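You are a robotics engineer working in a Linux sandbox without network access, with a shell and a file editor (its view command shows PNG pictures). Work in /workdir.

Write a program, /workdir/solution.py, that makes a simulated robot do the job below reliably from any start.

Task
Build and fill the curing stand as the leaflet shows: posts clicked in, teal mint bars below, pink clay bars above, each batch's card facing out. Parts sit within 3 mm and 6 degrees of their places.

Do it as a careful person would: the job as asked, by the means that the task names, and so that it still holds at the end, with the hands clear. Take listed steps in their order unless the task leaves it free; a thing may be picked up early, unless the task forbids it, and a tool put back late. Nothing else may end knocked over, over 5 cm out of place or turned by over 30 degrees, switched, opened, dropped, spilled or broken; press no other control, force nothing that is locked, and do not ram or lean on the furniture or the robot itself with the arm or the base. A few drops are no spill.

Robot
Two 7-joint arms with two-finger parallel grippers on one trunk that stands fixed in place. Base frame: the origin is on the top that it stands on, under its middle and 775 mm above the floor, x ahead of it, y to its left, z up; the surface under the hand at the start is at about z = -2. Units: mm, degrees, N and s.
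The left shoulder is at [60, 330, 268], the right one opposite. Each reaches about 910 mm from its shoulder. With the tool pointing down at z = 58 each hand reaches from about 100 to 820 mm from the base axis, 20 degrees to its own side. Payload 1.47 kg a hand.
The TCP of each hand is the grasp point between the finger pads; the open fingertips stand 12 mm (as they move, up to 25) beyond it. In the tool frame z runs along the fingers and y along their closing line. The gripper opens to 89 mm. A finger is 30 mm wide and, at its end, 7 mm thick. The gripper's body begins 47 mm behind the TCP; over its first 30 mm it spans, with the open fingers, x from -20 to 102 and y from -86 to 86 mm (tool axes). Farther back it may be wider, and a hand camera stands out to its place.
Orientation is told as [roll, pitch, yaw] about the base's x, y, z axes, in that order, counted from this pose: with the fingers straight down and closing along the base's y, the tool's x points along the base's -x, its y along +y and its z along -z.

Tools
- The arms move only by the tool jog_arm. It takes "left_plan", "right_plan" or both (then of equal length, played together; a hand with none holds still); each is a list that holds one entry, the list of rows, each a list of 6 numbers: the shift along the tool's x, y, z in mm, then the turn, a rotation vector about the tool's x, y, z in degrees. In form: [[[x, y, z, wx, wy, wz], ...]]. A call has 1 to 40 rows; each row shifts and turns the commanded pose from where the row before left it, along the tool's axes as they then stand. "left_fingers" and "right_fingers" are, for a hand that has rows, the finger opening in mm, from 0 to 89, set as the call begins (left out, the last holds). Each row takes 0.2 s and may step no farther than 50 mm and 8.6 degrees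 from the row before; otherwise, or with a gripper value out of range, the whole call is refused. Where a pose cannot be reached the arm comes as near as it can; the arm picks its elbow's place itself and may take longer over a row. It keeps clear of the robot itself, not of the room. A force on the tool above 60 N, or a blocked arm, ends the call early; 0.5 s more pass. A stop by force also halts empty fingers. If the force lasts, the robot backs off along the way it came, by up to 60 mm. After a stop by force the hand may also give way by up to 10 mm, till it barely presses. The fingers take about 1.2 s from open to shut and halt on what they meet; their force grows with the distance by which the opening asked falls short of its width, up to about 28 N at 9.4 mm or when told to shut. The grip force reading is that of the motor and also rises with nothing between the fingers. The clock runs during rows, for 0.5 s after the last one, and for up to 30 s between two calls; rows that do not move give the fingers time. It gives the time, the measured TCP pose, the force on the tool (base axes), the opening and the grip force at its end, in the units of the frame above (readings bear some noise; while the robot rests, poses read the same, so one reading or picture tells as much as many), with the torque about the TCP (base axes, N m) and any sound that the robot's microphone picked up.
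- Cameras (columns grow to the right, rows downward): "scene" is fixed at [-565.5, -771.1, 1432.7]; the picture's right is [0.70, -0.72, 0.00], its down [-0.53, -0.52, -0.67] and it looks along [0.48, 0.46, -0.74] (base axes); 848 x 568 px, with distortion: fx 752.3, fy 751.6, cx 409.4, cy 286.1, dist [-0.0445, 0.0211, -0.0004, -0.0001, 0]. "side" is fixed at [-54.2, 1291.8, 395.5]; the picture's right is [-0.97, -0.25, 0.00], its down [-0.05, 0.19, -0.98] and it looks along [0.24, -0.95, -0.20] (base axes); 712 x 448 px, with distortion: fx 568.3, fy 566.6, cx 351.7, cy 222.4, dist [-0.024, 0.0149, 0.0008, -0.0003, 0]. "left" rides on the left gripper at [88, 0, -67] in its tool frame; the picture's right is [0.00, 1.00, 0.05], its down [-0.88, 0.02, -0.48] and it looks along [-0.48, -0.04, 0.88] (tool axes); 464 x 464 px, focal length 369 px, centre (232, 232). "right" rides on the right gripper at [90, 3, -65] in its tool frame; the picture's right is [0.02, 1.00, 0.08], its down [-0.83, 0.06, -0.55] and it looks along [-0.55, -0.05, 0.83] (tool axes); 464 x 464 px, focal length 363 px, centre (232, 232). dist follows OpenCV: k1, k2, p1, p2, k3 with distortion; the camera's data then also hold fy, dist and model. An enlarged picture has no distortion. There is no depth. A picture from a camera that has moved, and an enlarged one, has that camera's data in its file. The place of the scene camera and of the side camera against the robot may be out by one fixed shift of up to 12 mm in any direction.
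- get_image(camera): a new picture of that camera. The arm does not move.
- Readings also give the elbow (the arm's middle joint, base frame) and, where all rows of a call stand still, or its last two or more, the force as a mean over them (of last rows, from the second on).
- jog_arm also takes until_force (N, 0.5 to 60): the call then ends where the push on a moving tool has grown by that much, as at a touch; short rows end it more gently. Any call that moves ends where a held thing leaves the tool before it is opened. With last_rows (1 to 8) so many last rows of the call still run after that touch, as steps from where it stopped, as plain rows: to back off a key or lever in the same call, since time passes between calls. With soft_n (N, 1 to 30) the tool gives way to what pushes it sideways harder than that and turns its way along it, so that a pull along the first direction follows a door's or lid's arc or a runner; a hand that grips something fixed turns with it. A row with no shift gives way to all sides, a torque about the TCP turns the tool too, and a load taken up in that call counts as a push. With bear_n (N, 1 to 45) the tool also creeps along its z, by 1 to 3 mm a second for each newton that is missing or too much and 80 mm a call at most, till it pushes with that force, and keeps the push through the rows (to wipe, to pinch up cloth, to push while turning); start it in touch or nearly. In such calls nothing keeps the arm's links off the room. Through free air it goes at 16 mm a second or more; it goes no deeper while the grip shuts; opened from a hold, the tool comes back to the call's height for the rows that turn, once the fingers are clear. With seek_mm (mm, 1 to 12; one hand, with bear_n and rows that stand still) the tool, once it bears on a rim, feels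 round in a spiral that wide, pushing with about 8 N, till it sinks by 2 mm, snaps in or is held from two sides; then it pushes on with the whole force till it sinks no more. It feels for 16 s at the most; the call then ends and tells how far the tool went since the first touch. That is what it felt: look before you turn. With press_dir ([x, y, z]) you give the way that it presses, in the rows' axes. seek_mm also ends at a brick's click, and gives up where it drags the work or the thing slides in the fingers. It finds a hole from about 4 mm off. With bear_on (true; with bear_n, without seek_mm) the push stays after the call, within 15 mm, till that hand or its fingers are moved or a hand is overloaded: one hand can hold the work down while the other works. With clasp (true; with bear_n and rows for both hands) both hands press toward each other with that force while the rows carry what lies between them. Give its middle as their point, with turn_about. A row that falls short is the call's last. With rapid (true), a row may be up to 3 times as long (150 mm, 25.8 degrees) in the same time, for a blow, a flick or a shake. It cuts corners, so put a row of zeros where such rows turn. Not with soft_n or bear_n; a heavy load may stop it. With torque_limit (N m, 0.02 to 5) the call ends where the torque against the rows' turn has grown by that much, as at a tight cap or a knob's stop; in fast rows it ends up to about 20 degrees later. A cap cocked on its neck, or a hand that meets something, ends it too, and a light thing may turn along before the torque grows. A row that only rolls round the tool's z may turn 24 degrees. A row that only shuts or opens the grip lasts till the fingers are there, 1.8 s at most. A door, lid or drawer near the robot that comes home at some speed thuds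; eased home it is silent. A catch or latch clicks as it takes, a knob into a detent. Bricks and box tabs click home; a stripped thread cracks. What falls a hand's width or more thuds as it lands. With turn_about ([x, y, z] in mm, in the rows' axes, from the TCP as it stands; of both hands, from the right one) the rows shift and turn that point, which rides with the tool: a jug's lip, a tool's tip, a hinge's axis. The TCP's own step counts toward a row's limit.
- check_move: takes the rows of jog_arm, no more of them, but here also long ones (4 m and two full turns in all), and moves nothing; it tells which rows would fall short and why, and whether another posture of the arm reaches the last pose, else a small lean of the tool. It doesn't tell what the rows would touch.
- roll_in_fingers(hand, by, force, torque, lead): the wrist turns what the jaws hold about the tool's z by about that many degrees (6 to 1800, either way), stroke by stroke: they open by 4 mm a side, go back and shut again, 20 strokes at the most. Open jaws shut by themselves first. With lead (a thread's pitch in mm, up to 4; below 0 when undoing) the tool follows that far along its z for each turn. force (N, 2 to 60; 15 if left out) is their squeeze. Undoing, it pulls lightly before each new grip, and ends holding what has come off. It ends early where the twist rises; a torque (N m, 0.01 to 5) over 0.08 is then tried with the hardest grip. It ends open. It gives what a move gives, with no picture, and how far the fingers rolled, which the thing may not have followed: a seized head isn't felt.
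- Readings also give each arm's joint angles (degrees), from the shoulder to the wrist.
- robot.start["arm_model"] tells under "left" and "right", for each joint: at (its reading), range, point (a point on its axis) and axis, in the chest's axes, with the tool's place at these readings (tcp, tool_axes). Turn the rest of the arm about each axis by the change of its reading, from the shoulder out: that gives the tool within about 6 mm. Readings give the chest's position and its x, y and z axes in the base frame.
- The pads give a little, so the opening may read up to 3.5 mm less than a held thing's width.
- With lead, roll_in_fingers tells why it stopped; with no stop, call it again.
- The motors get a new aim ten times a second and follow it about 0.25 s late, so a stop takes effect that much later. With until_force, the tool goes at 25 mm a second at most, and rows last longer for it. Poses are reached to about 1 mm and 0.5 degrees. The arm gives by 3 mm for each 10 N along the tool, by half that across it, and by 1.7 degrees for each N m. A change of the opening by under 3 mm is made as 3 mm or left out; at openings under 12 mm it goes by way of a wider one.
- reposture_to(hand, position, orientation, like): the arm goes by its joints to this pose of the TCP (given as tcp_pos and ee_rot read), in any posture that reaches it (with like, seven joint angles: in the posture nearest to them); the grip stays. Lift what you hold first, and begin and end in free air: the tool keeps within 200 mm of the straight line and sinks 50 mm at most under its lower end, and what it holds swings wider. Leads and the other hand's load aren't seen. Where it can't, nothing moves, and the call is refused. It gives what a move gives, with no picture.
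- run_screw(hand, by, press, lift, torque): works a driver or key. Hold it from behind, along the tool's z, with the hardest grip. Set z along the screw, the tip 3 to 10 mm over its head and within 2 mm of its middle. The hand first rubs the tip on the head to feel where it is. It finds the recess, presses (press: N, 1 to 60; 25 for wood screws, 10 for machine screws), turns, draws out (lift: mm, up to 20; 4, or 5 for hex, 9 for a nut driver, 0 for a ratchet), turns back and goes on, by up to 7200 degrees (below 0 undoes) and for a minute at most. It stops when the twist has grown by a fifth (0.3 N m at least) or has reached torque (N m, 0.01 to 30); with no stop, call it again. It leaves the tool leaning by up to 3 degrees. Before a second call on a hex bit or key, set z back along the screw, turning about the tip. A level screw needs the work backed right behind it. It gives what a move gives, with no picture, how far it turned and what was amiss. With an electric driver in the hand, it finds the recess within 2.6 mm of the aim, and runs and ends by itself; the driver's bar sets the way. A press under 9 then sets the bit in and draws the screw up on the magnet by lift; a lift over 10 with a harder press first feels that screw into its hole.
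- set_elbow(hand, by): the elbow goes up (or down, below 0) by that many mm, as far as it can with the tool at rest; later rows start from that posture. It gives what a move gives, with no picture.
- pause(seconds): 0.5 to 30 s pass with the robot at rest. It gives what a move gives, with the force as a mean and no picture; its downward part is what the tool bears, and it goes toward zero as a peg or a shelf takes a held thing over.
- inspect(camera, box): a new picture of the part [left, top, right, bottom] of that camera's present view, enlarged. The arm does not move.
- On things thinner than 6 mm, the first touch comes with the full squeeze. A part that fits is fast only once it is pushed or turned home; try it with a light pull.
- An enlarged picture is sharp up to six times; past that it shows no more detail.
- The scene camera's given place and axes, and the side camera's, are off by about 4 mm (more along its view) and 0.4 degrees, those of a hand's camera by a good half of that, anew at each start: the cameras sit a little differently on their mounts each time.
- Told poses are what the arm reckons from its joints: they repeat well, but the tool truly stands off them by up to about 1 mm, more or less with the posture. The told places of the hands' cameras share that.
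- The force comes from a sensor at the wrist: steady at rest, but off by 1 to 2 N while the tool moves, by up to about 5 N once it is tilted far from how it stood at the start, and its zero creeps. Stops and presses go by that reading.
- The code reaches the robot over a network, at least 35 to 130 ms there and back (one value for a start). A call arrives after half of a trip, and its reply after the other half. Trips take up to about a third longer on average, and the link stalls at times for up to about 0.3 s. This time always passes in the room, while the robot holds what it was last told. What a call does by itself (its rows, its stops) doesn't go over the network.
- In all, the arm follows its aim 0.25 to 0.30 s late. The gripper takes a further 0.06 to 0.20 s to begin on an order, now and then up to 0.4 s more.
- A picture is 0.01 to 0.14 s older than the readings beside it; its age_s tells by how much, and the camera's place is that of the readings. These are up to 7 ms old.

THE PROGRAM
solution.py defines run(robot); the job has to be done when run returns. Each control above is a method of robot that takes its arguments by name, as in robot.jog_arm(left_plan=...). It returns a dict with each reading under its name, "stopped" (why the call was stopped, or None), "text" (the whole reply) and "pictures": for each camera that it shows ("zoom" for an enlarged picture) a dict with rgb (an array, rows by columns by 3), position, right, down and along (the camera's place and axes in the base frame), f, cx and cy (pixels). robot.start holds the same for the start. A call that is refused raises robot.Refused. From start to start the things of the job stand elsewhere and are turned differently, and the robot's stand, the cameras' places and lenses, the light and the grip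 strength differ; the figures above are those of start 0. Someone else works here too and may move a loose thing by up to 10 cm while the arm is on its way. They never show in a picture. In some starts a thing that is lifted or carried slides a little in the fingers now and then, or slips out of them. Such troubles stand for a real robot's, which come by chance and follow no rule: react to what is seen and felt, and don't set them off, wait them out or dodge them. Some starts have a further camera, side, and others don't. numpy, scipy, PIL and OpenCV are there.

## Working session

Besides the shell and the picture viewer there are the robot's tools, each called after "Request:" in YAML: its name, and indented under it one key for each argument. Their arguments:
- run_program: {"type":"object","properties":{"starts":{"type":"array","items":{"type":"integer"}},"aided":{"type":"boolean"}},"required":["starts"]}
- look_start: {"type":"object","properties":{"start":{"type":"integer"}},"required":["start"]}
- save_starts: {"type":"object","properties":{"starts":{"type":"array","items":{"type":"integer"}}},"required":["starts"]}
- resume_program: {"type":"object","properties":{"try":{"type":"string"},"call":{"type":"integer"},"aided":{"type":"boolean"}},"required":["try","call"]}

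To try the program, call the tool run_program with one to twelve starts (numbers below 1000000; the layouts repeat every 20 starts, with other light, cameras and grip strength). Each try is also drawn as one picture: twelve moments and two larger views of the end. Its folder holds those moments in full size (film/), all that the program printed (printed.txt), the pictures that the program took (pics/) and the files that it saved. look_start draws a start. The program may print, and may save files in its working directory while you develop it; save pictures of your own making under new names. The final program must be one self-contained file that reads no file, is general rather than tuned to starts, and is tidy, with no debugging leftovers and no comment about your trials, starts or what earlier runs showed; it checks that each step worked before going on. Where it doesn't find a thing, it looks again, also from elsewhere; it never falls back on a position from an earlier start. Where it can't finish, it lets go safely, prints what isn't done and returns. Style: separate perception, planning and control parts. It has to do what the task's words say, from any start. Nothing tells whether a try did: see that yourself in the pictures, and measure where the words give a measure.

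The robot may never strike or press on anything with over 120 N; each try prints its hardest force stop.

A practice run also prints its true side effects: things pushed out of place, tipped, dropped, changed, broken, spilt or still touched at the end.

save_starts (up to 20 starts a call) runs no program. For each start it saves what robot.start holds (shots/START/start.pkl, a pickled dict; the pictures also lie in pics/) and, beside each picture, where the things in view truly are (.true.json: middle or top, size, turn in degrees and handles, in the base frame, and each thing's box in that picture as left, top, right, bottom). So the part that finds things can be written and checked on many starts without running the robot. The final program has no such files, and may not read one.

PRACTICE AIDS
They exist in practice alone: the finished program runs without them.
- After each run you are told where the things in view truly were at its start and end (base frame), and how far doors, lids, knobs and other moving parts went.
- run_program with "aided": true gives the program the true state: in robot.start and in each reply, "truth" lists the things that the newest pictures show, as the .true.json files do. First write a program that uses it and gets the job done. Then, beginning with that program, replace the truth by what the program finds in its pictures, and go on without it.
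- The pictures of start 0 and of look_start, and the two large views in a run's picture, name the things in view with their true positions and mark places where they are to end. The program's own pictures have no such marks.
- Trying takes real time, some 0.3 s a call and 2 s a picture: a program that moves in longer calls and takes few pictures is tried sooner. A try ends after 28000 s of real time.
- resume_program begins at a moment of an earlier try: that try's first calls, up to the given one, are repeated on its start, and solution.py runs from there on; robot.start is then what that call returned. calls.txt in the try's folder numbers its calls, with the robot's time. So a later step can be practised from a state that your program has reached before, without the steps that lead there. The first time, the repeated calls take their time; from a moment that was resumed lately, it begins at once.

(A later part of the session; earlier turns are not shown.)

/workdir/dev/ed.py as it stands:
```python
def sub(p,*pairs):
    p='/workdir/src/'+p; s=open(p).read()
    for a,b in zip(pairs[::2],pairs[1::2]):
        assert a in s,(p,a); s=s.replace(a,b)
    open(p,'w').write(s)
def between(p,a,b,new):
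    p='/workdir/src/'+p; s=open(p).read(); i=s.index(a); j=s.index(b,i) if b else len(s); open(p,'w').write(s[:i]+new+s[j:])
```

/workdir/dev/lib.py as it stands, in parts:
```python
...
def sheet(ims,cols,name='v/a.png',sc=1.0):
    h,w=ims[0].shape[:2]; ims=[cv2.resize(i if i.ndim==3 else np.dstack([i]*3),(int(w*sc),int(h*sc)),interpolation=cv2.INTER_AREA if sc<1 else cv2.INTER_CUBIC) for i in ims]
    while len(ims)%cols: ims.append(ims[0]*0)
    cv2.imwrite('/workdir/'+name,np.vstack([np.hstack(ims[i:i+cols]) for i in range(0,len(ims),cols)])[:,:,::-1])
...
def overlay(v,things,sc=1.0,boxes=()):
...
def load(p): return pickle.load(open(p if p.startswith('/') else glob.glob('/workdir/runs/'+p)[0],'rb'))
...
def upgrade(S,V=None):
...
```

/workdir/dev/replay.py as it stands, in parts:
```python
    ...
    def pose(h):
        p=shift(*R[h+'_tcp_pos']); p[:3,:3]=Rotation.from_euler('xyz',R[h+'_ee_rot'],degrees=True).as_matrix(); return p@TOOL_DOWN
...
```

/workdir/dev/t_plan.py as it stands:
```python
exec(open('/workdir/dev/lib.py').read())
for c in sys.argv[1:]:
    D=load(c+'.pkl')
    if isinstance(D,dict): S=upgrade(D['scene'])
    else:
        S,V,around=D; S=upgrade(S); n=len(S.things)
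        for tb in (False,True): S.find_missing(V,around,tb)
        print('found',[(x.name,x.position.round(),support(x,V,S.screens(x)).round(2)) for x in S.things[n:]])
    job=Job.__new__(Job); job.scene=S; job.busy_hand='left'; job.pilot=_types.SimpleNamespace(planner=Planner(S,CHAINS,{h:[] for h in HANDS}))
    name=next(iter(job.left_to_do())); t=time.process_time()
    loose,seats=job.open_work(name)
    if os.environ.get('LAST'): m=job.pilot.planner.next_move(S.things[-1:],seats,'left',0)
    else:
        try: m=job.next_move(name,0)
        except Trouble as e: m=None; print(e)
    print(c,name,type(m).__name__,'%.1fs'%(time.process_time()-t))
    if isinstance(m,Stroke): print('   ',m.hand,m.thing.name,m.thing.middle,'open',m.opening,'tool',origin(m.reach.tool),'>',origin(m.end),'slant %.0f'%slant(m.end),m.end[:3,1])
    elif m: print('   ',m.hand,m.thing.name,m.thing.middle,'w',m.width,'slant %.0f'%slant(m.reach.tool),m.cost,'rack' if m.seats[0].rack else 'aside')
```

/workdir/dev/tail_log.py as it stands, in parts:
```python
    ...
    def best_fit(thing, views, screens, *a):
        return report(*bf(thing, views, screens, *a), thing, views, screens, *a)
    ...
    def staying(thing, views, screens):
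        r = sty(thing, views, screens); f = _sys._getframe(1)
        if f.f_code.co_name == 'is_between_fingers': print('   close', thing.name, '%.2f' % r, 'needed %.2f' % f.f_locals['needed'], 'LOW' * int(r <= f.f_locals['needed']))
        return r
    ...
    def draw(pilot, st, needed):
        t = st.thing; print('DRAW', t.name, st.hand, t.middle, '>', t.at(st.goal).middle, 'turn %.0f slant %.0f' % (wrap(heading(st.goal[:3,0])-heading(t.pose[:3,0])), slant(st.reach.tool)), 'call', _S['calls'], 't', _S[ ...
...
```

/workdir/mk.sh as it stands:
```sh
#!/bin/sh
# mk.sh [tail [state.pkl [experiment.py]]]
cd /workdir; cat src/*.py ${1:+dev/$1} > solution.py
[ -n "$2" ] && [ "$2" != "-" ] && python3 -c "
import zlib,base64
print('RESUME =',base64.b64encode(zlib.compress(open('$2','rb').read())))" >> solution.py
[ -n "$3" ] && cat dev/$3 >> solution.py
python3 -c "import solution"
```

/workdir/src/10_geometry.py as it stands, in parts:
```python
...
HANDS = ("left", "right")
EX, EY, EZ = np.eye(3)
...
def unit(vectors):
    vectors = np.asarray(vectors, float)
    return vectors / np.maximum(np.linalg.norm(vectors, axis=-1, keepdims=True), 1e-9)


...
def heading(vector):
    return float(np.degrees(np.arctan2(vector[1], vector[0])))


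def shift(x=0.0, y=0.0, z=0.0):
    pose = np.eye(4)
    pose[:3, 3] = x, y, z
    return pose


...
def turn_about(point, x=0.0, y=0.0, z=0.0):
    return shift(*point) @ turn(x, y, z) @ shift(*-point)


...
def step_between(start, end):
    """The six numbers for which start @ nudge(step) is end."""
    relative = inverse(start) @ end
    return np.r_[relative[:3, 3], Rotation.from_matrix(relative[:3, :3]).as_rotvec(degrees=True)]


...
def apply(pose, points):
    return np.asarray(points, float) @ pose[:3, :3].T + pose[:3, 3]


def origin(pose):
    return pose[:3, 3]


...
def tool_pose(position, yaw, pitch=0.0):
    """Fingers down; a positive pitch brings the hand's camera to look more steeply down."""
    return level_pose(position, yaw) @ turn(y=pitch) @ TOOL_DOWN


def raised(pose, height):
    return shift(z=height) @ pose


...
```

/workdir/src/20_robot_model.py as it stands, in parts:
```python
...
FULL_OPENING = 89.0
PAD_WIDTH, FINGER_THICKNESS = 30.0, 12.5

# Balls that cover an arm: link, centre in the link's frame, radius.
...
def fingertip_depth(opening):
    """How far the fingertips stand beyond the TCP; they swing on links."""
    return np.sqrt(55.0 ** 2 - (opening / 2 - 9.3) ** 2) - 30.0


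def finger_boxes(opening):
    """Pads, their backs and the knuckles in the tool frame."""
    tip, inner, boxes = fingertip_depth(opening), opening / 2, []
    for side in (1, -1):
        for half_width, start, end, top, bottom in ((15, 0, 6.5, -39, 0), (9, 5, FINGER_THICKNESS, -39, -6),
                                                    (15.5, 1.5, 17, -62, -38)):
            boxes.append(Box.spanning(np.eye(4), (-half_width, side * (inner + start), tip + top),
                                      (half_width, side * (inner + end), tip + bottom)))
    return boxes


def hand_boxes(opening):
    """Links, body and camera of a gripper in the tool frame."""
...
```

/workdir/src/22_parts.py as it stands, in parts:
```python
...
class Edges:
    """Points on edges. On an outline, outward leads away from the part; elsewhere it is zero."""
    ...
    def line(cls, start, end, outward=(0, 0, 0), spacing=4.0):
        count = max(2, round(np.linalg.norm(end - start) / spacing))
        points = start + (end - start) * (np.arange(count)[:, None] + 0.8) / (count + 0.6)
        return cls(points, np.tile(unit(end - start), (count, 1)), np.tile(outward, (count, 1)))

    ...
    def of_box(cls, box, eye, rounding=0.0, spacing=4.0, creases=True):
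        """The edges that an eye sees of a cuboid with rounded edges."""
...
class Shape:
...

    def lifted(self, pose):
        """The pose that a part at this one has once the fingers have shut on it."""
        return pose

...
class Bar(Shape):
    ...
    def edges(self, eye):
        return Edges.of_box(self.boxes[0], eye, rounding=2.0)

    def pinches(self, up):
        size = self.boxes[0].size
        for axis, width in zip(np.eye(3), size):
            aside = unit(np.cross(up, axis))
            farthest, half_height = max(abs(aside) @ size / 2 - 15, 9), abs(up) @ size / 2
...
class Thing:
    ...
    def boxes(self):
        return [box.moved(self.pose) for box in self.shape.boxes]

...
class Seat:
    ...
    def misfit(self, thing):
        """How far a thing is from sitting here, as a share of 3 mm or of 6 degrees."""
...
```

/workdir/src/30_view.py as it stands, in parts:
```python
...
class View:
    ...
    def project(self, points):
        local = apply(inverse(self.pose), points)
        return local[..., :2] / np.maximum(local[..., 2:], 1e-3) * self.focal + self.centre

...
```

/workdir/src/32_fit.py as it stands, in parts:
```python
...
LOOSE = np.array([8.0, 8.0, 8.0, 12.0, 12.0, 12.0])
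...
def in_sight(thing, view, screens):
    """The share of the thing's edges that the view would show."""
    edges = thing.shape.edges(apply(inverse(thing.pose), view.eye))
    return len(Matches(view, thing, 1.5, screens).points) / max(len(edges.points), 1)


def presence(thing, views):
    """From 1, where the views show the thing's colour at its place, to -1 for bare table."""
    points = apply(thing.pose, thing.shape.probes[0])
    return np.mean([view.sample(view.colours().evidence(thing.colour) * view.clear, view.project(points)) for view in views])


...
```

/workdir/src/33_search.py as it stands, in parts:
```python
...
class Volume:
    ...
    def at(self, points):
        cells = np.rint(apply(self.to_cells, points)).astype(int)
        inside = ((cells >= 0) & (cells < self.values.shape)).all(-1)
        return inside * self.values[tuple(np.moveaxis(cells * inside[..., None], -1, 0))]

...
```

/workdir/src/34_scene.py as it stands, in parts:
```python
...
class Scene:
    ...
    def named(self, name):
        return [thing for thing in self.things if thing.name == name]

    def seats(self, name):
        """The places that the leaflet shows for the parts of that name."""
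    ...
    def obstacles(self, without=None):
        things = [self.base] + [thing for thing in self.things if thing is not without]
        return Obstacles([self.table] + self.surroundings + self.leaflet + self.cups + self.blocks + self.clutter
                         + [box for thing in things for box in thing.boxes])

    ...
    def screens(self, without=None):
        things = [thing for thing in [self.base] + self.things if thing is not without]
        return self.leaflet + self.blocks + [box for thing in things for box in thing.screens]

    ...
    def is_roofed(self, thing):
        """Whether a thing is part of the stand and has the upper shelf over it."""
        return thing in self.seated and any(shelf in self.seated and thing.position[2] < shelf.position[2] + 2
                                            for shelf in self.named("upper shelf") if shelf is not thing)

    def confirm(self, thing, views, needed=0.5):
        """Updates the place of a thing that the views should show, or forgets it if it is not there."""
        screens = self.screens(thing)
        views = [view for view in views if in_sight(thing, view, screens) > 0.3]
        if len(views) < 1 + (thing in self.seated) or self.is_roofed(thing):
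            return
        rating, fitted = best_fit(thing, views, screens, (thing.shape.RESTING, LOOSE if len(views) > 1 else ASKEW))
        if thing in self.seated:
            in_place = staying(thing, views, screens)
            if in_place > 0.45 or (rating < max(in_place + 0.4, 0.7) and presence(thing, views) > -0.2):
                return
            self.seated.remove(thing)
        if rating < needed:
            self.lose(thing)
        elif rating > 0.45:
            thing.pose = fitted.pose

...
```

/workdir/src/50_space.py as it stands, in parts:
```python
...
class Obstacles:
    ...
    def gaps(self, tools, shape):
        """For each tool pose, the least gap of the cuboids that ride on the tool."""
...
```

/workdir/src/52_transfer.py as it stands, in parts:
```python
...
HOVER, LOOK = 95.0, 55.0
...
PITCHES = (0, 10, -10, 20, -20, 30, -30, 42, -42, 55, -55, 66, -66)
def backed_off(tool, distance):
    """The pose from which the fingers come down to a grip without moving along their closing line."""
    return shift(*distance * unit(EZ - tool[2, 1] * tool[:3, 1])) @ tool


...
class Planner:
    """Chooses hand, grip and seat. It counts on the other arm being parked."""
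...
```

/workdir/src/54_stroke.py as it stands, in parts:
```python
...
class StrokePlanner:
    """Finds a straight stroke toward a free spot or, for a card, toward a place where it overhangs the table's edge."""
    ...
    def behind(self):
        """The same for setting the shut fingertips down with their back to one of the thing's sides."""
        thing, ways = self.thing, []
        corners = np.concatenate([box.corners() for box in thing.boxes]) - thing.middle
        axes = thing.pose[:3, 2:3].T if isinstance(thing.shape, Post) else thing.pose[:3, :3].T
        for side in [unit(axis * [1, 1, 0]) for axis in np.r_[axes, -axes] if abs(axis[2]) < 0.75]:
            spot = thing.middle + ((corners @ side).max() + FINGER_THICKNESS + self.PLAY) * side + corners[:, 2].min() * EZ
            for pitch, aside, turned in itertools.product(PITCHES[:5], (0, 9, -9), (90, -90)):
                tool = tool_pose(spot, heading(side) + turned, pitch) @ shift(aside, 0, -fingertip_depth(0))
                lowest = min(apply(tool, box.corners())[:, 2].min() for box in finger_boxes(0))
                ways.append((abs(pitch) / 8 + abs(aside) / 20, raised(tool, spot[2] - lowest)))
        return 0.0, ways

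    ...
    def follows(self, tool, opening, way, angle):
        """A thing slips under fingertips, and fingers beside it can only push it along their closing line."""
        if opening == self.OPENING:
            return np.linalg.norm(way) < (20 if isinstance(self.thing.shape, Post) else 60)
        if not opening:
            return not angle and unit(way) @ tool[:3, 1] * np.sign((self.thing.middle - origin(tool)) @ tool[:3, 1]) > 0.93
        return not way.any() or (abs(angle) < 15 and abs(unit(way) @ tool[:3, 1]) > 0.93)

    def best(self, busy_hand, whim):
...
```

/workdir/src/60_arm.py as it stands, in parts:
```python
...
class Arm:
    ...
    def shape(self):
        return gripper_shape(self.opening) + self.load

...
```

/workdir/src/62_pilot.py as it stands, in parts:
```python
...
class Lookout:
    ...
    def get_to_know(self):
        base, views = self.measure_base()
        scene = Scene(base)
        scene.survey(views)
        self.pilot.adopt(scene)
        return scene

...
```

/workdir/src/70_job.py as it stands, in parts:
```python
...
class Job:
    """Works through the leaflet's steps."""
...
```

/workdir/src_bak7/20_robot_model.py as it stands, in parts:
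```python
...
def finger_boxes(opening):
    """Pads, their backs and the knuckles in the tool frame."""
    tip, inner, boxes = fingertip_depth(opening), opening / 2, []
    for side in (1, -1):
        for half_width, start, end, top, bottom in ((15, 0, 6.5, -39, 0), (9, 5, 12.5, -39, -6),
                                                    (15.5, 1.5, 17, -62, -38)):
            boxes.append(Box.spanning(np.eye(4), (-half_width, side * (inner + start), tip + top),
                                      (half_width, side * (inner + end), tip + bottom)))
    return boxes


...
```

View /workdir/v/a.png

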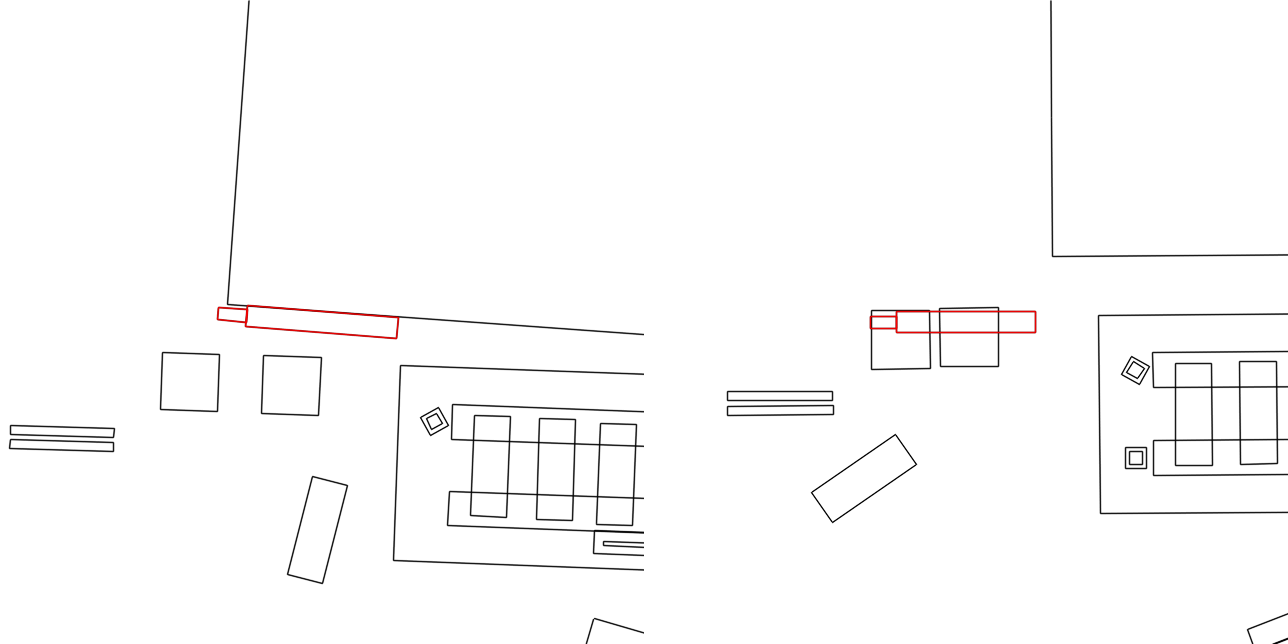

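```bash
cd /workdir && python3 - <<'E'
exec(open('/workdir/dev/ed.py').read())
sub('54_stroke.py',
"""            for pitch, aside, turned in itertools.product(PITCHES[:5], (0, 9, -9), (90, -90)):
                tool = tool_pose(spot, heading(side) + turned, pitch) @ shift(aside, 0, -fingertip_depth(0))
""","""            for pitch, aside, turned, askew in itertools.product(PITCHES[:5], (0, 9, -9), (90, -90), (0, 20, -20)):
                tool = tool_pose(spot, heading(side) + turned + askew, pitch) @ shift(aside, 0, -fingertip_depth(0))
""",
"ways.append((abs(pitch) / 8 + abs(aside) / 20, raised","ways.append(((abs(pitch) + abs(askew)) / 8 + abs(aside) / 20, raised")
E
python3 dev/t_plan.py 043_start201/state0468 043_start201/state0542
```

```text
043_start201/state0468 post Stroke 1.5s
    left post [553.33 259.64   0.12] open 0.0 tool [551.5  349.72  16.86] > [548.31 309.84  16.86] slant 0 [0.08 1.   0.  ]
a post is nowhere to be seen
043_start201/state0542 post NoneType 0.0s
```

```bash
cd /workdir && cat > /tmp/t.py <<'E'
exec(open('/workdir/dev/lib.py').read())
S=upgrade(load('043_start201/state0468.pkl')['scene']); P=Planner(S,CHAINS,{h:[] for h in HANDS})
post=[p for p in S.named('post') if p.pose[2,2]<.7][0]
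SP=StrokePlanner(P,post,S.seats('post')); op,ways=SP.behind()
rows=[]
for c,t in ways:
    if origin(t)[1]<250:
        paths=np.array([[backed_off(raised(t,6),d) for d in (0,20,45,70,HOVER)]])
        f,h=(SP.obstacles.gaps(paths,s).min() for s in (finger_boxes(0),hand_boxes(0)))
        rows.append((min(f,h-6),f,h,origin(t),t[:3,0]))
for r in sorted(rows,key=lambda r:-r[0])[:8]: print('%.1f %.1f %.1f'%r[:3],*r[3:])
E
python3 /tmp/t.py
```

```text
-3.3 -3.3 6.5 [547.83 190.77  16.86] [-0.91  0.42  0.  ]
-4.5 1.3 1.5 [539.64 194.51  16.86] [-0.91  0.42  0.  ]
-5.3 1.7 0.7 [543.59 192.7   19.1 ] [-0.9   0.41  0.17]
-9.1 1.7 -3.1 [538.86 191.48  16.86] [-1.    0.08  0.  ]
-9.6 -6.9 -3.6 [552.47 190.39  19.1 ] [-0.98  0.08 -0.17]
-9.7 0.7 -3.7 [543.64 191.1   19.1 ] [-0.98  0.08 -0.17]
-10.5 -7.6 -4.5 [552.07 188.83  19.1 ] [-0.9   0.41 -0.17]
-10.5 -10.5 0.5 [556.01 187.02  16.86] [-0.91  0.42  0.  ]
```

```bash
cd /workdir && python3 - <<'E'
exec(open('/workdir/dev/ed.py').read())
sub('54_stroke.py',"(0, 9, -9), (90, -90), (0, 20, -20)","(0, 7, -7), (90, -90), (0, 28, -28)",
"""            return not angle and unit(way) @ tool[:3, 1] * np.sign((self.thing.middle - origin(tool)) @ tool[:3, 1]) > 0.93
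""","""            return not angle and unit(way) @ unit((self.thing.middle - apply(tool, fingertip_depth(0) * EZ)) * [1, 1, 0]) > 0.97
""",
"and fingers beside it can only push it along their closing line.","fingers behind it push it ahead, and fingers astride it can also turn it.")
E
python3 /tmp/t.py; python3 dev/t_plan.py 043_start201/state0468; ./mk.sh tail_log.py runs/043_start201/state0468.pkl; sed -n 465,472p runs/043_start201/calls.txt | cut -c1-150
```

```text
-3.3 -3.3 3.1 [547.83 190.77  16.86] [-0.84  0.54  0.  ]
-7.6 2.1 -1.6 [545.56 192.21  19.1 ] [-0.83  0.53  0.17]
-8.0 2.0 -2.0 [541.93 194.53  16.86] [-0.84  0.54  0.  ]
-8.6 -8.6 -2.2 [553.73 187.    16.86] [-0.84  0.54  0.  ]
-9.1 3.7 -3.1 [540.85 191.32  16.86] [-1.    0.08  0.  ]
-9.6 -5.3 -3.6 [550.51 190.55  19.1 ] [-0.98  0.08 -0.17]
-9.7 0.7 -3.7 [543.64 191.1   19.1 ] [-0.98  0.08 -0.17]
-10.1 2.0 -4.1 [541.41 187.98  16.86] [-0.92 -0.4   0.  ]
043_start201/state0468 post Stroke 1.6s
    left post [553.33 259.64   0.12] open 0.0 tool [553.49 349.56  16.86] > [550.31 309.68  16.86] slant 0 [0.08 1.   0.  ]
465 790.7 s jog_arm
466 791.8 s jog_arm
467 792.9 s jog_arm
468 794.1 s jog_arm
469 797.6 s reposture_to
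470 799.8 s reposture_to
471 802.4 s reposture_to
472 805.0 s reposture_to
```

```bash
cd /workdir && python3 - <<'E'
exec(open('/workdir/dev/ed.py').read())
sub('54_stroke.py',
"""            for pitch, aside, turned, askew in itertools.product(PITCHES[:5], (0, 7, -7), (90, -90), (0, 28, -28)):
                tool = tool_pose(spot, heading(side) + turned + askew, pitch) @ shift(aside, 0, -fingertip_depth(0))
""","""            for pitch, aside, turned in itertools.product(PITCHES[:5], (0, 9, -9), (90, -90)):
                tool = tool_pose(spot, heading(side) + turned, pitch) @ shift(aside, 0, -fingertip_depth(0))
""",
"ways.append(((abs(pitch) + abs(askew)) / 8 + abs(aside) / 20, raised","ways.append((abs(pitch) / 8 + abs(aside) / 20, raised")
E
cat > dev/x_push.py <<'E'
def experiment(robot):
    job = Job(robot); S = job.scene = job.lookout.get_to_know(); P = job.pilot.planner
    post = [p for p in S.named('post') if p.pose[2, 2] < .7][0]
    for thing in [post] + S.named('clay bar')[:3]:
        st = StrokePlanner(P, thing, S.seats(thing.name)).best('left', 0)
        print('stroke', thing.name, st and st.opening)
        if st:
            with suppress(Trouble): draw(job.pilot, st, 0.4)
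E
./mk.sh tail_log.py runs/043_start201/state0468.pkl x_push.py
```

```text
(no output)
```

Request:
resume_program:
  try: "043_start201"
  call: 468
  aided: true

```text
start 201: the program ran to its end; ended at 888 s after 44 calls; force stops 0; side effects: cs post1 was dropped, not set down; picture: runs/044_start201/film.png
truly, at the start (base frame, mm): upper shelf middle [123.0, 1.0, 3.0], turned -96.0 degrees; mint soap bar middle [186.0, 247.0, 21.0], turned -71.0 degrees; mint soap bar middle [213.0, -384.0, 21.0], turned 105.0 degrees; mint soap bar middle [369.0, 450.0, 21.0], turned 1.0 degrees; mint soap bar middle [217.0, 403.0, 21.0], turned -87.0 degrees; mint soap bar middle [330.0, 152.0, 21.0], turned 18.0 degrees; mint soap bar middle [401.0, -286.0, 21.0], turned -161.0 degrees; mint card middle [470.0, 444.0, 19.0], turned -92.0 degrees; clay soap bar middle [320.0, 33.0, 21.0], turned -17.0 degrees; clay soap bar middle [520.0, 540.0, 21.0], turned 49.0 degrees; clay soap bar middle [305.0, -374.0, 21.0], turned -30.0 degrees; clay soap bar middle [404.0, 261.0, 21.0], turned 76.0 degrees; clay soap bar middle [287.0, -50.0, 21.0], turned -36.0 degrees; clay soap bar middle [572.0, -246.0, 21.0], turned 48.0 degrees; clay card middle [440.0, -393.0, 19.0], turned -92.0 degrees; shelf post middle [507.0, 281.0, 60.0], turned -92.0 degrees
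truly, at the end (base frame, mm):
```

```bash
cd /workdir && cut -c1-200 runs/044_start201/printed.txt | head -40
```

```text
stroke post 0.0
DRAW post left [553.3 259.6   0.1] > [550.1 219.8  -1.9] turn 180 slant 0 call 470 t 0
   fit1 draw post 1 0.55 [ 0.   2.1 -1.2  1.6  0.  -0. ] 
   touch touch rest [ 0.1 -0.1 20. ] F [-0.2  0.1  0.7] w 0.0
   fit2 draw post 1 0.47 [-0.8  1.4  0.4  0.9  0.   0. ] 
stroke clay bar 0.0
DRAW clay bar left [520.3 542.9  20. ] > [433.7 592.9  20.4] turn 0 slant 0 call 481 t 828.1
   fit3 draw clay bar 1 0.91 [-1.7 -0.5  1.   0.   0.1 -0.5] 
   touch touch rest [ 1.  -0.5 27. ] F [ 0.6 -0.1  0.3] w 0.0
   fit4 draw clay bar 1 0.88 [-1.9  6.6  0.5  0.   0.1 -1. ] 
stroke clay bar 0.0
DRAW clay bar right [ 571.6 -245.8   18.9] > [ 553.9 -228.1   20.4] turn 0 slant 0 call 492 t 849.3
   fit5 draw clay bar 1 0.93 [ 0.5  0.2  1.2  0.  -0.1  0.4] 
   touch touch rest [ 0.2 -0.1 27.3] F [0.  0.2 0.6] w 0.0
   fit6 draw clay bar 1 0.94 [-0.3  4.8  0.1 -0.  -0.1 -0. ] 
stroke clay bar 0.0
DRAW clay bar right [404.6 262.8  20.8] > [417.6 311.1  20.4] turn -0 slant 0 call 502 t 868.2
   fit7 draw clay bar 1 0.89 [-2.2  1.2 -0.1 -0.1  0.1  0. ] 
   touch touch rest [-0.1  0.3 27.9] F [-0.4  0.1  0.5] w 0.0
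   fit8 draw clay bar 1 0.42 [  9.  -10.6   0.2  -0.    0.    3.2] 
END t 887.5 real 89 cpu 5 ['112880']
                                                                                                                                                                                                        
```

```bash
cd /workdir && python3 - <<'E'
exec(open('/workdir/dev/ed.py').read())
sub('20_robot_model.py',"PAD_WIDTH, FINGER_THICKNESS = 30.0, 12.5\n","PAD_WIDTH, KNUCKLE_THICKNESS = 30.0, 17.0\n","(9, 5, FINGER_THICKNESS, -39, -6)","(9, 5, 12.5, -39, -6)","(15.5, 1.5, 17, -62, -38)","(15.5, 1.5, KNUCKLE_THICKNESS, -62, -38)")
sub('54_stroke.py',"FINGER_THICKNESS + self.PLAY","KNUCKLE_THICKNESS + 4")
E
./mk.sh tail_log.py runs/043_start207/state0123.pkl
```

```text
(no output)
```

Request:
resume_program:
  try: "043_start207"
  call: 123
  aided: true

```text
start 207: the program ran to its end; ended at 1045 s after 478 calls; force stops 0; side effects: none; picture: runs/045_start207/film.png
truly, at the start (base frame, mm): upper shelf middle [214.0, 93.0, 7.0], turned 3.0 degrees; mint soap bar middle [351.0, -109.0, 24.0], turned 98.0 degrees; mint soap bar middle [428.0, 342.0, 24.0], turned -109.0 degrees; mint soap bar middle [300.0, 452.0, 24.0], turned -6.0 degrees; mint soap bar middle [430.0, 438.0, 24.0], turned 34.0 degrees; mint soap bar middle [341.0, -381.0, 24.0], turned -40.0 degrees; mint soap bar middle [400.0, -236.0, 24.0], turned 34.0 degrees; mint card middle [509.0, 473.0, 21.0], turned -89.0 degrees; clay soap bar middle [301.0, -268.0, 24.0], turned -141.0 degrees; clay soap bar middle [305.0, 278.0, 24.0], turned 115.0 degrees; clay soap bar middle [719.0, 372.0, 24.0], turned -113.0 degrees; clay soap bar middle [510.0, -516.0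, 24.0], turned -151.0 degrees; clay soap bar middle [604.0, -426.0, 24.0], turned 107.0 degrees; clay soap bar middle [413.0, 279.0, 24.0], turned -150.0 degrees; clay card middle [519.0, -391.0, 21.0], turned -89.0 degrees; shelf post middle [559.0, 309.0, 60.0], turned -89.0 degrees
truly, at the end (base frame, mm): upper shelf middle [495.0, 41.0, 121.0], turned -89.0 degrees; mint soap bar middle [504.0, 18.0, 50.0], turned 91.0 degrees; mint soap bar middle [502.0, 107.0, 50.0], turned -90.0 degrees; mint soap bar middle [503.0, 62.0, 50.0], turned 91.0 degrees; mint soap bar middle [501.0, 151.0, 50.0], turned 90.0 degrees; mint soap bar middle [504.0, -25.0, 50.0], turned 90.0 degrees; mint soap bar middle [505.0, -69.0, 50.0], turned -89.0 degrees; mint card middle [454.0, 41.0, 35.0], turned -89.0 degrees; clay soap bar middle [502.0, 108.0, 150.0], turned 91.0 degrees; clay soap bar middle [504.0, 19.0, 150.0], turned -89.0 degrees; clay soap bar middle [503.0, 63.0, 150.0], turned -89.0 degrees; clay soap bar middle [504.0, -69.0, 150.0], turned 91.0 degrees; clay soap bar middle [503.0, -25.0, 150.0], turned -89.0 degrees; clay soap bar middle [501.0, 152.0, 150.0], turned 90.0 degrees; clay card middle [452.0, 41.0, 136.0], turned -89.0 degrees; shelf post middle [471.0, 191.0, 70.0], turned 143.0 degrees
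```

```bash
cd /workdir && sed -n 60,165p src/32_fit.py; grep -h "TAKE\|TROUBLE" runs/045_start207/printed.txt | head -5 | cut -c1-120
```

```text
        return np.minimum(self.targets(np.zeros(len(self.points)), 0.6)[1] / 0.75, 1)

    def merit(self, moved, blur):
        """For each column of moves, how many points come to lie near a step."""
        width = max(blur / np.median(self.pixel_size), 1.0)
        near = ndimage.gaussian_filter1d(self.strengths, width, axis=1, mode="constant") * 2.5 * width
        cells = np.rint(moved / self.pixel_size[:, None]).astype(int) + near.shape[1] // 2
        near = np.take_along_axis(np.pad(near, ((0, 0), (1, 1))), np.clip(cells + 1, 0, near.shape[1] + 1), 1)
        return self.importance @ (near / (near + 0.5))

    def levers(self, frame):
        """How far each point moves across its edge for each of the six nudges of a frame."""
        twists = np.radians(np.cross(self.points - origin(frame), self.normals))
        return np.c_[self.normals @ frame[:3, :3], twists @ frame[:3, :3]]


def solve_matches(matches, levers, spread, pull, reach, guess=0.0):
    """The change of the unknowns that lays the edges on the steps, with pull expected within spread.

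    An outline may look a little wide or narrow in each picture, which is solved for as well.
    """
    count = len(spread)
    rows = [np.c_[lever, np.outer(match.outline * match.pixel_size, swell)]
            for match, lever, swell in zip(matches, levers, np.eye(len(matches)))]
    stiffness = 1 / np.r_[spread, np.full(len(matches), 0.35)] ** 2
    pull, change = np.r_[pull, np.zeros(len(matches))], np.zeros(len(stiffness))
    change[:count] = guess
    for blur in np.geomspace(reach / 2, reach / 6, 5):
        normal, drive = np.diag(stiffness), stiffness * pull
        for match, row in zip(matches, rows):
            target, trust, doubt = match.targets(row @ change, blur)
            trust = trust / (1 + 12 * doubt)
            weight = trust * min(1, 40 / (trust.sum() + 1)) / (0.15 ** 2 + (0.4 * match.pixel_size) ** 2)
            normal, drive = normal + row.T @ (weight[:, None] * row), drive + row.T @ (weight * target)
        change = np.linalg.solve(normal, drive)
    return change[:count]


def fit(thing, views, spread, frame=None, reaches=(6.0, 3.0, 1.5), screens=()):
    """The thing moved onto its edges in the views. It may be off by about spread along and about the frame's axes."""
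    frame = levelled(thing.pose) if frame is None else frame
    start, moved = inverse(frame) @ thing.pose, np.zeros(6)
    for reach in reaches:
        matches = [match for match in (Matches(view, thing, reach, screens) for view in views) if len(match.points)]
        levers, guess = [match.levers(frame @ shift(*moved[:3])) for match in matches], np.zeros(6)
        if matches and reach == reaches[0]:
            extent = np.minimum(spread, 0.5 * reach / np.maximum(abs(np.concatenate(levers)).max(0), 1e-3))
            for share in (1.0, 0.4):
                trials = guess + share * SCATTER * extent
                merits = sum(match.merit(lever @ trials.T, share * reach / 5) for match, lever in zip(matches, levers))
                guess = trials[np.argmax(merits * (1 - 0.01 * ((trials / spread) ** 2).sum(1)))]
            reach = reach / 2
        moved += solve_matches(matches, levers, spread, -moved, reach, guess)
        thing = thing.at(frame @ nudge(moved) @ start)
    return thing


def support(thing, views, screens=()):
    """The share of the thing's edges in sight that the views confirm; outlines count most."""
    matches = [Matches(view, thing, 1.5, screens) for view in views]
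    return sum(match.importance @ match.agreement() for match in matches) / (3 + sum(match.importance.sum() for match in matches))


def best_fit(thing, views, screens, spreads, frame=None):
    """The support and the fit nearest to the guess, unless one from a wider search does clearly better."""
    rating, best = -1.0, thing
    for spread, reaches in itertools.product(spreads, ((6.0, 3.0, 1.5), (14.0, 7.0, 3.0, 1.5))):
        if rating < 0.85:
            other = fit(thing, views, spread, frame, reaches, screens)
            other_rating = support(other, views, screens)
            if other_rating > rating + 0.08:
                rating, best = other_rating, other
    return rating, best


def fit_in_hand(thing, view, screens, pads):
    """A held thing as the view shows it. It may have sagged or turned between the pads; a card shows too little for that."""
    def attempt(start, step, spread, reaches, doubt):
        fitted = fit(start.at(pads @ nudge(step) @ inverse(pads) @ start.pose), [view], spread, pads, reaches, screens)
        return support(fitted, [view], screens) - doubt, fitted

    def best():
        return max(attempts, key=lambda entry: entry[0])

    attempts = [attempt(thing, np.zeros(6), STEADY, (6.0, 3.0, 1.5), 0.0)]
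    if not isinstance(thing.shape, Card):
        down = np.r_[unit(-pads[2, :3] * [1, 0, 1]), 0, 0, 0]
        attempts += [attempt(thing, sag * down, SAGGED, (4.0, 1.5), 0.02 + sag / 400) for sag in range(4, 21, 4)]
        attempts += [attempt(best()[1], np.zeros(6), SLID, reaches, 0.08) for reaches in ((6.0, 3.0, 1.5), (14.0, 7.0, 3.0, 1.5))]
        if isinstance(thing.shape, Shelf):
            attempts += [attempt(thing, 4 * down + (0, 0, 0, roll, 0, 0), ROLLED, (8.0, 4.0, 1.5), 0.08)
                         for roll in (-18, -7, 7, 18)]
        if best()[0] < 0.5:
            attempts += [attempt(thing, step, SLID, (10.0, 5.0, 3.0, 1.5), 0.15) for step in FAR_SLIDES]
    return best()[1]


def staying(thing, views, screens):
    """The support for the thing being still at its place."""
    return support(fit(thing, views, SETTLED, None, (3.0, 1.5), screens), views, screens)


def is_borne_out(thing, views):
    """Whether the views confirm a thing well, each allowing for its own small error of place."""
    return sum(staying(thing, [view], []) for view in views) > 0.7 * len(views)

TAKE mint bar left [430. 438.  25.] w25 slant 0 cost 0.7 call 141 t 217.8 real 25
TAKE mint bar left [428. 343.  23.] w70 slant 0 cost 0.3 call 160 t 256.0 real 66
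TAKE mint bar left [300. 453.  24.] w70 slant 10 cost 1.6 call 177 t 284.5 real 98
TAKE mint bar right [ 341. -381.   24.] w70 slant 0 cost 1.9 call 197 t 317.0 real 135
TAKE mint bar right [596.  -6.  38.] w25 slant 42 cost 9.8 call 215 t 350.8 real 172
```

```bash
cd /workdir && cat > /tmp/t.py <<'E'
exec(open('/workdir/dev/lib.py').read())
ims=[]
for c in ('s027','s059','s069'):
    S,V,around=load(f'043_start200/{c}.pkl'); S=upgrade(S); new=[]
    for b in S.seated:
        sc=S.screens(b); W=[v for v in V if in_sight(b,v,sc)>.3]; ip=staying(b,W,sc); seat=min(S.seats(b.name),key=lambda s:s.misfit(b))
        out=[(best_fit(b.at(seat.pose@turn_about((np.sign(a)*12.5,0,-20),y=a)),W,sc,(LOOSE,)),a) for a in (-50,-25,25,50)]
        print(c,'%.2f'%ip,[(a,round(r[0],2)) for r,a in out]); r=max(out,key=lambda o:o[0][0])[0]; print('     ',step_between(seat.pose,r[1].pose)); new.append(r[1] if r[0]>ip else b)
    for v in V[:4]:
        im=overlay(v,new,1.2); c0=(v.project(around)*1.2).astype(int); h=160
        c0=np.clip(c0,h,556-h); ims.append(im[c0[1]-h:c0[1]+h,c0[0]-h:c0[0]+h])
sheet(ims,4)
E
python3 /tmp/t.py
```

```text
Traceback (most recent call last):
  File "/tmp/t.py", line 7, in <module>
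    out=[(best_fit(b.at(seat.pose@turn_about((np.sign(a)*12.5,0,-20),y=a)),W,sc,(LOOSE,)),a) for a in (-50,-25,25,50)]
                                  ~~~~~~~~~~^^^^^^^^^^^^^^^^^^^^^^^^^^^^^
  File "/workdir/src/10_geometry.py", line 38, in turn_about
    return shift(*point) @ turn(x, y, z) @ shift(*-point)
                                                  ^^^^^^
TypeError: bad operand type for unary -: 'tuple'
```

```bash
cd /workdir && sed -i 's/turn_about((np.sign(a)\*12.5,0,-20),y=a)/turn_about(np.array([np.sign(a)*12.5,0,-20]),y=a)/' /tmp/t.py && python3 /tmp/t.py
```

```text
s027 0.86 [(-50, np.float64(0.29)), (-25, np.float64(0.86)), (25, np.float64(0.46)), (50, np.float64(0.28))]
      [-0.29 -0.3  -0.02 -1.25 -0.57 -0.58]
s027 0.73 [(-50, np.float64(0.42)), (-25, np.float64(0.41)), (25, np.float64(0.33)), (50, np.float64(0.28))]
      [-17.84   0.87   4.89   1.37 -51.82   0.09]
s027 0.38 [(-50, np.float64(0.38)), (-25, np.float64(0.36)), (25, np.float64(0.66)), (50, np.float64(0.55))]
      [ 9.55  0.86  2.12  0.51 23.83 -0.16]
s027 0.46 [(-50, np.float64(0.45)), (-25, np.float64(0.51)), (25, np.float64(0.45)), (50, np.float64(0.47))]
      [ -9.93   0.99  -0.55   0.67 -15.73   0.31]
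s059 0.85 [(-50, np.float64(0.41)), (-25, np.float64(0.34)), (25, np.float64(0.39)), (50, np.float64(0.38))]
      [-18.05   0.01  -1.51  -6.57 -59.6    2.82]
s059 0.39 [(-50, np.float64(0.52)), (-25, np.float64(0.56)), (25, np.float64(0.57)), (50, np.float64(0.67))]
      [17.43  1.39 -5.47 -1.79 53.38  2.55]
s059 0.37 [(-50, np.float64(0.4)), (-25, np.float64(0.39)), (25, np.float64(0.6)), (50, np.float64(0.65))]
      [16.19  1.23 -2.18  0.21 52.76  2.64]
s059 0.39 [(-50, np.float64(0.47)), (-25, np.float64(0.55)), (25, np.float64(0.58)), (50, np.float64(0.61))]
      [15.12  0.9  -1.15  0.22 50.98  0.83]
s069 0.79 [(-50, np.float64(0.35)), (-25, np.float64(0.8)), (25, np.float64(0.68)), (50, np.float64(0.44))]
      [-0.78  0.09  0.54 -0.82 -0.52 -0.86]
s069 0.33 [(-50, np.float64(0.49)), (-25, np.float64(0.53)), (25, np.float64(0.53)), (50, np.float64(0.67))]
      [15.23  0.76 -2.99 -1.62 64.7  -0.04]
s069 0.38 [(-50, np.float64(0.36)), (-25, np.float64(0.37)), (25, np.float64(0.57)), (50, np.float64(0.62))]
      [19.54  0.57  0.01 -2.06 44.68  0.39]
s069 0.40 [(-50, np.float64(0.49)), (-25, np.float64(0.55)), (25, np.float64(0.65)), (50, np.float64(0.64))]
      [15.6   0.04 -2.36 -1.5  53.02 -0.19]
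```

View /workdir/v/a.png

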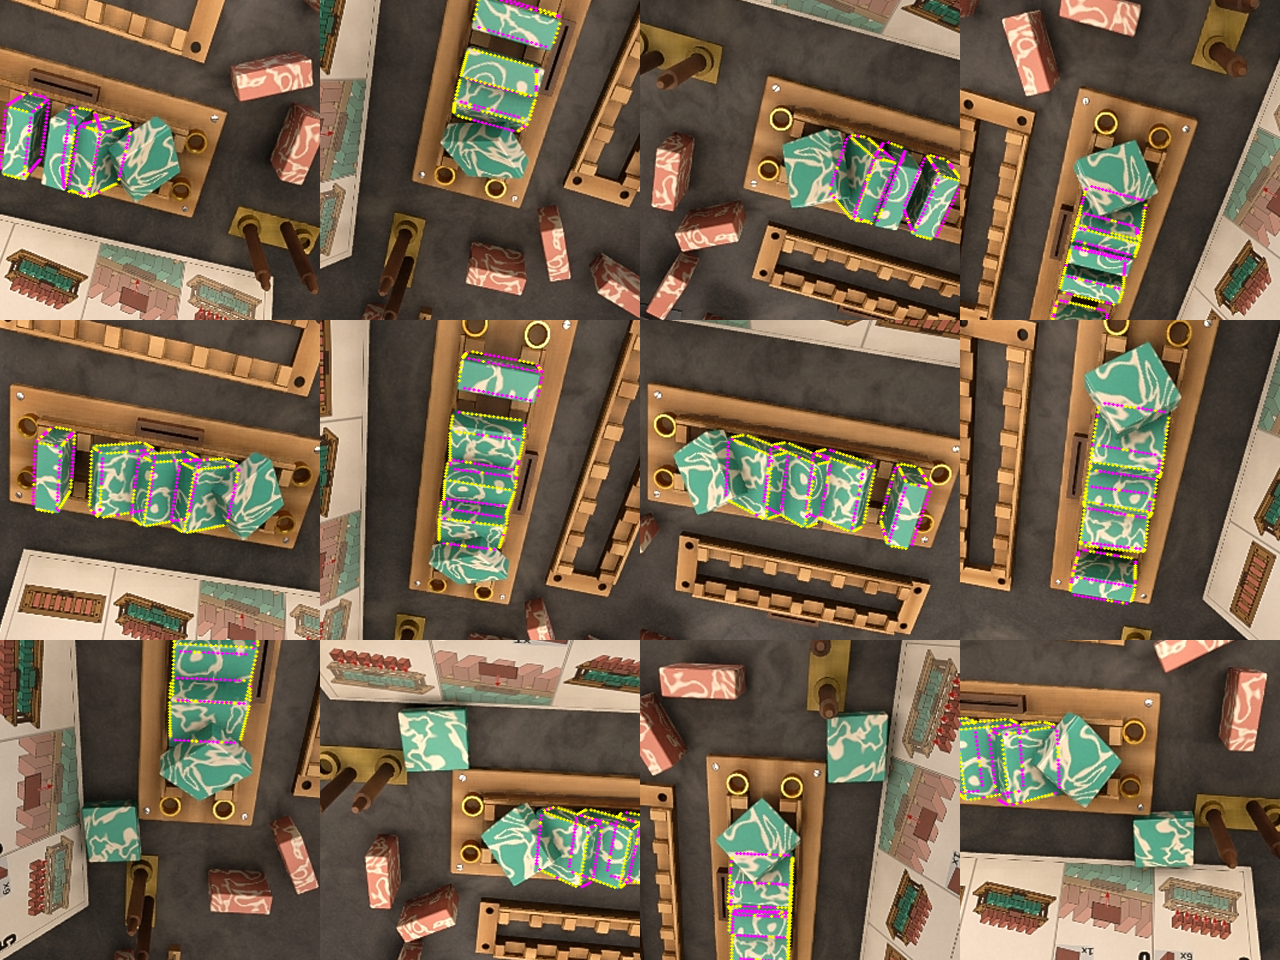

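```bash
cd /workdir && python3 - <<'E'
exec(open('/workdir/dev/ed.py').read())
sub('22_parts.py',
'''    def lifted(self, pose):
        """The pose that a part at this one has once''','''    def toppled(self, pose):
        """The poses to which a part may be knocked over in its seat."""
        return []

    def lifted(self, pose):
        """The pose that a part at this one has once''',
'''        return Edges.of_box(self.boxes[0], eye, rounding=2.0)
''','''        return Edges.of_box(self.boxes[0], eye, rounding=2.0)

    def toppled(self, pose):
        return [pose @ turn_about(np.sign(pose[2, 2]) * np.array([side * 12.5, 0, -20]), y=side * angle)
                for side, angle in itertools.product((1, -1), (25, 50))]
''')
sub('34_scene.py',
'''            if in_place > 0.45 or (rating < max(in_place + 0.4, 0.7) and presence(thing, views) > -0.2):
                return
''','''            if in_place > 0.45:
                return
            toppled = max((best_fit(thing.at(pose), views, screens, (LOOSE,)) for pose in thing.shape.toppled(thing.pose)),
                          key=lambda entry: entry[0], default=(0.0, thing))
            if toppled[0] > max(in_place + 0.2, rating, 0.58):
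                rating, fitted = toppled
            elif rating < max(in_place + 0.4, 0.7) and presence(thing, views) > -0.2:
                return
''')
E
cat > dev/t_topple.py <<'E'
exec(open('/workdir/dev/lib.py').read())
for f in sorted(sum((glob.glob('/workdir/runs/'+a+'*/s[0-9]*.pkl') for a in sys.argv[1:]),[])):
    try: S,V,around=load(f)
    except Exception as e: print(f,e); continue
    S=upgrade(S); out=[]
    for b in [b for b in S.seated if 'bar' in b.name]:
        if around is not None and np.linalg.norm((b.position-around)[:2])>200: continue
        sc=S.screens(b); W=[v for v in V if in_sight(b,v,sc)>.3]
        if len(W)<2 or S.is_roofed(b): continue
        ip=staying(b,W,sc)
        if ip<.55: out.append('%.2f>%.2f'%(ip,max(best_fit(b.at(p),W,sc,(LOOSE,))[0] for p in b.shape.toppled(b.pose))))
    if out: print(f[14:],out)
E
time python3 dev/t_topple.py 037 040 041 042 043 045
```

```text
041_start201/s058.pkl ['0.37>0.54', '0.28>0.54']
041_start201/s077.pkl ['0.37>0.55', '0.27>0.55']
041_start201/s085.pkl ['0.35>0.52', '0.29>0.53']
041_start201/s103.pkl ['0.44>0.59', '0.30>0.62']
041_start202/s095.pkl ['0.50>0.31', '0.45>0.30', '0.55>0.41']
041_start209/s078.pkl ['0.50>0.26', '0.47>0.33', '0.43>0.28', '0.35>0.34', '0.43>0.32', '0.44>0.28']
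041_start214/s097.pkl ['0.30>0.67']
041_start214/s129.pkl ['0.35>0.66']
041_start214/s147.pkl ['0.40>0.56', '0.51>0.44', '0.49>0.43']
041_start219/s089.pkl ['0.52>0.31', '0.49>0.34', '0.45>0.28']
041_start219/s098.pkl ['0.51>0.34', '0.50>0.30']
043_start200/s027.pkl ['0.38>0.67', '0.46>0.51']
043_start200/s046.pkl ['0.50>0.59']
043_start200/s059.pkl ['0.39>0.72', '0.37>0.65', '0.39>0.61']
043_start200/s069.pkl ['0.33>0.67', '0.38>0.63', '0.40>0.63']
043_start200/s088.pkl ['0.42>0.66', '0.40>0.65', '0.40>0.61']
043_start200/s108.pkl ['0.34>0.70', '0.33>0.59', '0.37>0.56']
real	1m10.798s
user	1m6.661s
sys	0m2.039s
```

```bash
cd /workdir && sed -i 's/max(in_place + 0.2, rating, 0.58)/max(in_place + 0.15, rating, 0.5)/' src/34_scene.py && ./mk.sh tail_log.py runs/043_start200/state0185.pkl && cat >> solution.py <<'E'
STEPS = STEPS[:2]
E
```

```text
(no output)
```

Request:
resume_program:
  try: "043_start200"
  call: 185
  aided: true

```text
start 200: the program ran to its end; ended at 682 s after 221 calls; force stops 0; side effects: none; picture: runs/046_start200/film.png
truly, at the start (base frame, mm): upper shelf middle [241.0, 34.0, 9.0], turned -95.0 degrees; mint soap bar middle [480.0, -347.0, 27.0], turned -5.0 degrees; mint soap bar middle [283.0, -261.0, 27.0], turned -161.0 degrees; mint soap bar middle [186.0, 390.0, 27.0], turned -25.0 degrees; mint soap bar middle [236.0, -287.0, 27.0], turned 170.0 degrees; mint soap bar middle [66.0, -215.0, 27.0], turned 153.0 degrees; mint soap bar middle [363.0, -201.0, 27.0], turned -158.0 degrees; mint card middle [418.0, 413.0, 24.0], turned -93.0 degrees; clay soap bar middle [204.0, 272.0, 27.0], turned -112.0 degrees; clay soap bar middle [347.0, 281.0, 27.0], turned 88.0 degrees; clay soap bar middle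 [477.0, 421.0, 27.0], turned 7.0 degrees; clay soap bar middle [552.0, -190.0, 27.0], turned -82.0 degrees; clay soap bar middle [128.0, 204.0, 27.0], turned 163.0 degrees; clay soap bar middle [294.0, 235.0, 27.0], turned -155.0 degrees; clay card middle [381.0, -312.0, 24.0], turned -93.0 degrees; shelf post middle [456.0, 270.0, 64.0], turned -93.0 degrees
truly, at the end (base frame, mm): upper shelf middle [241.0, 34.0, 9.0], turned -95.0 degrees; mint soap bar middle [385.0, -48.0, 53.0], turned 87.0 degrees; mint soap bar middle [389.0, 30.0, 53.0], turned 88.0 degrees; mint soap bar middle [387.0, -9.0, 53.0], turned -93.0 degrees; mint soap bar middle [395.0, 149.0, 53.0], turned -93.0 degrees; mint soap bar middle [392.0, 110.0, 53.0], turned -93.0 degrees; mint soap bar middle [391.0, 70.0, 53.0], turned -94.0 degrees; mint card middle [344.0, 53.0, 38.0], turned -93.0 degrees; clay soap bar middle [204.0, 272.0, 27.0], turned -112.0 degrees; clay soap bar middle [347.0, 281.0, 27.0], turned 88.0 degrees; clay soap bar middle [477.0, 421.0, 27.0], turned 7.0 degrees; clay soap bar middle [552.0, -190.0, 27.0], turned -82.0 degrees; clay soap bar middle [128.0, 204.0, 27.0], turned 163.0 degrees; clay soap bar middle [294.0, 235.0, 27.0], turned -155.0 degrees; clay card middle [381.0, -312.0, 24.0], turned -93.0 degrees; shelf post middle [456.0, 270.0, 64.0], turned -93.0 degrees
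```

```bash
cd /workdir && python3 dev/sum.py 046 | cut -c1-150; ./mk.sh tail_log.py runs/043_start214/state0249.pkl && echo "STEPS = STEPS[:2]" >> solution.py
```

```text
== 046_start200
 searched 4 [390.8 158.3 37.6] False missing {'mint bar': 1}
 searched 4 [390.8 158.3 37.6] True missing {'mint bar': 1}
 searched 10 None False missing {'mint bar': 1}
 searched 10 None True missing {'mint bar': 1}
TAKE mint bar left [393. 101. 54.] w63 slant 10 cost 2.7 call 233
 seat False [ 7.1 0.5 -29.5 -0.2 0. 0.1] F [0. 0.1 0.2]
 seat False [ 7.2 0.2 -29.2 -0.1 0.1 -0.1] F [0. 0.2 0.6]
 searched 4 [389.8 51.3 37.6] False missing {'mint bar': 1}
TAKE mint bar left [399. 125. 46.] w63 slant 30 cost 10.8 call 288
 REFUSED reposture_to 297 it found no way there; nothing moved
The stand is built and filled.
TAKE mint card left [416. 414. 3.] w2 slant 2 cost 3.2 call 367
TILTS [('upper shelf', 0), ('mint soap bar', 0), ('mint card', 0), ('clay soap bar', 0), ('clay card', 0), ('shelf post', 0)]
END t 681.5 real 483 cpu 41 ['215084']
```

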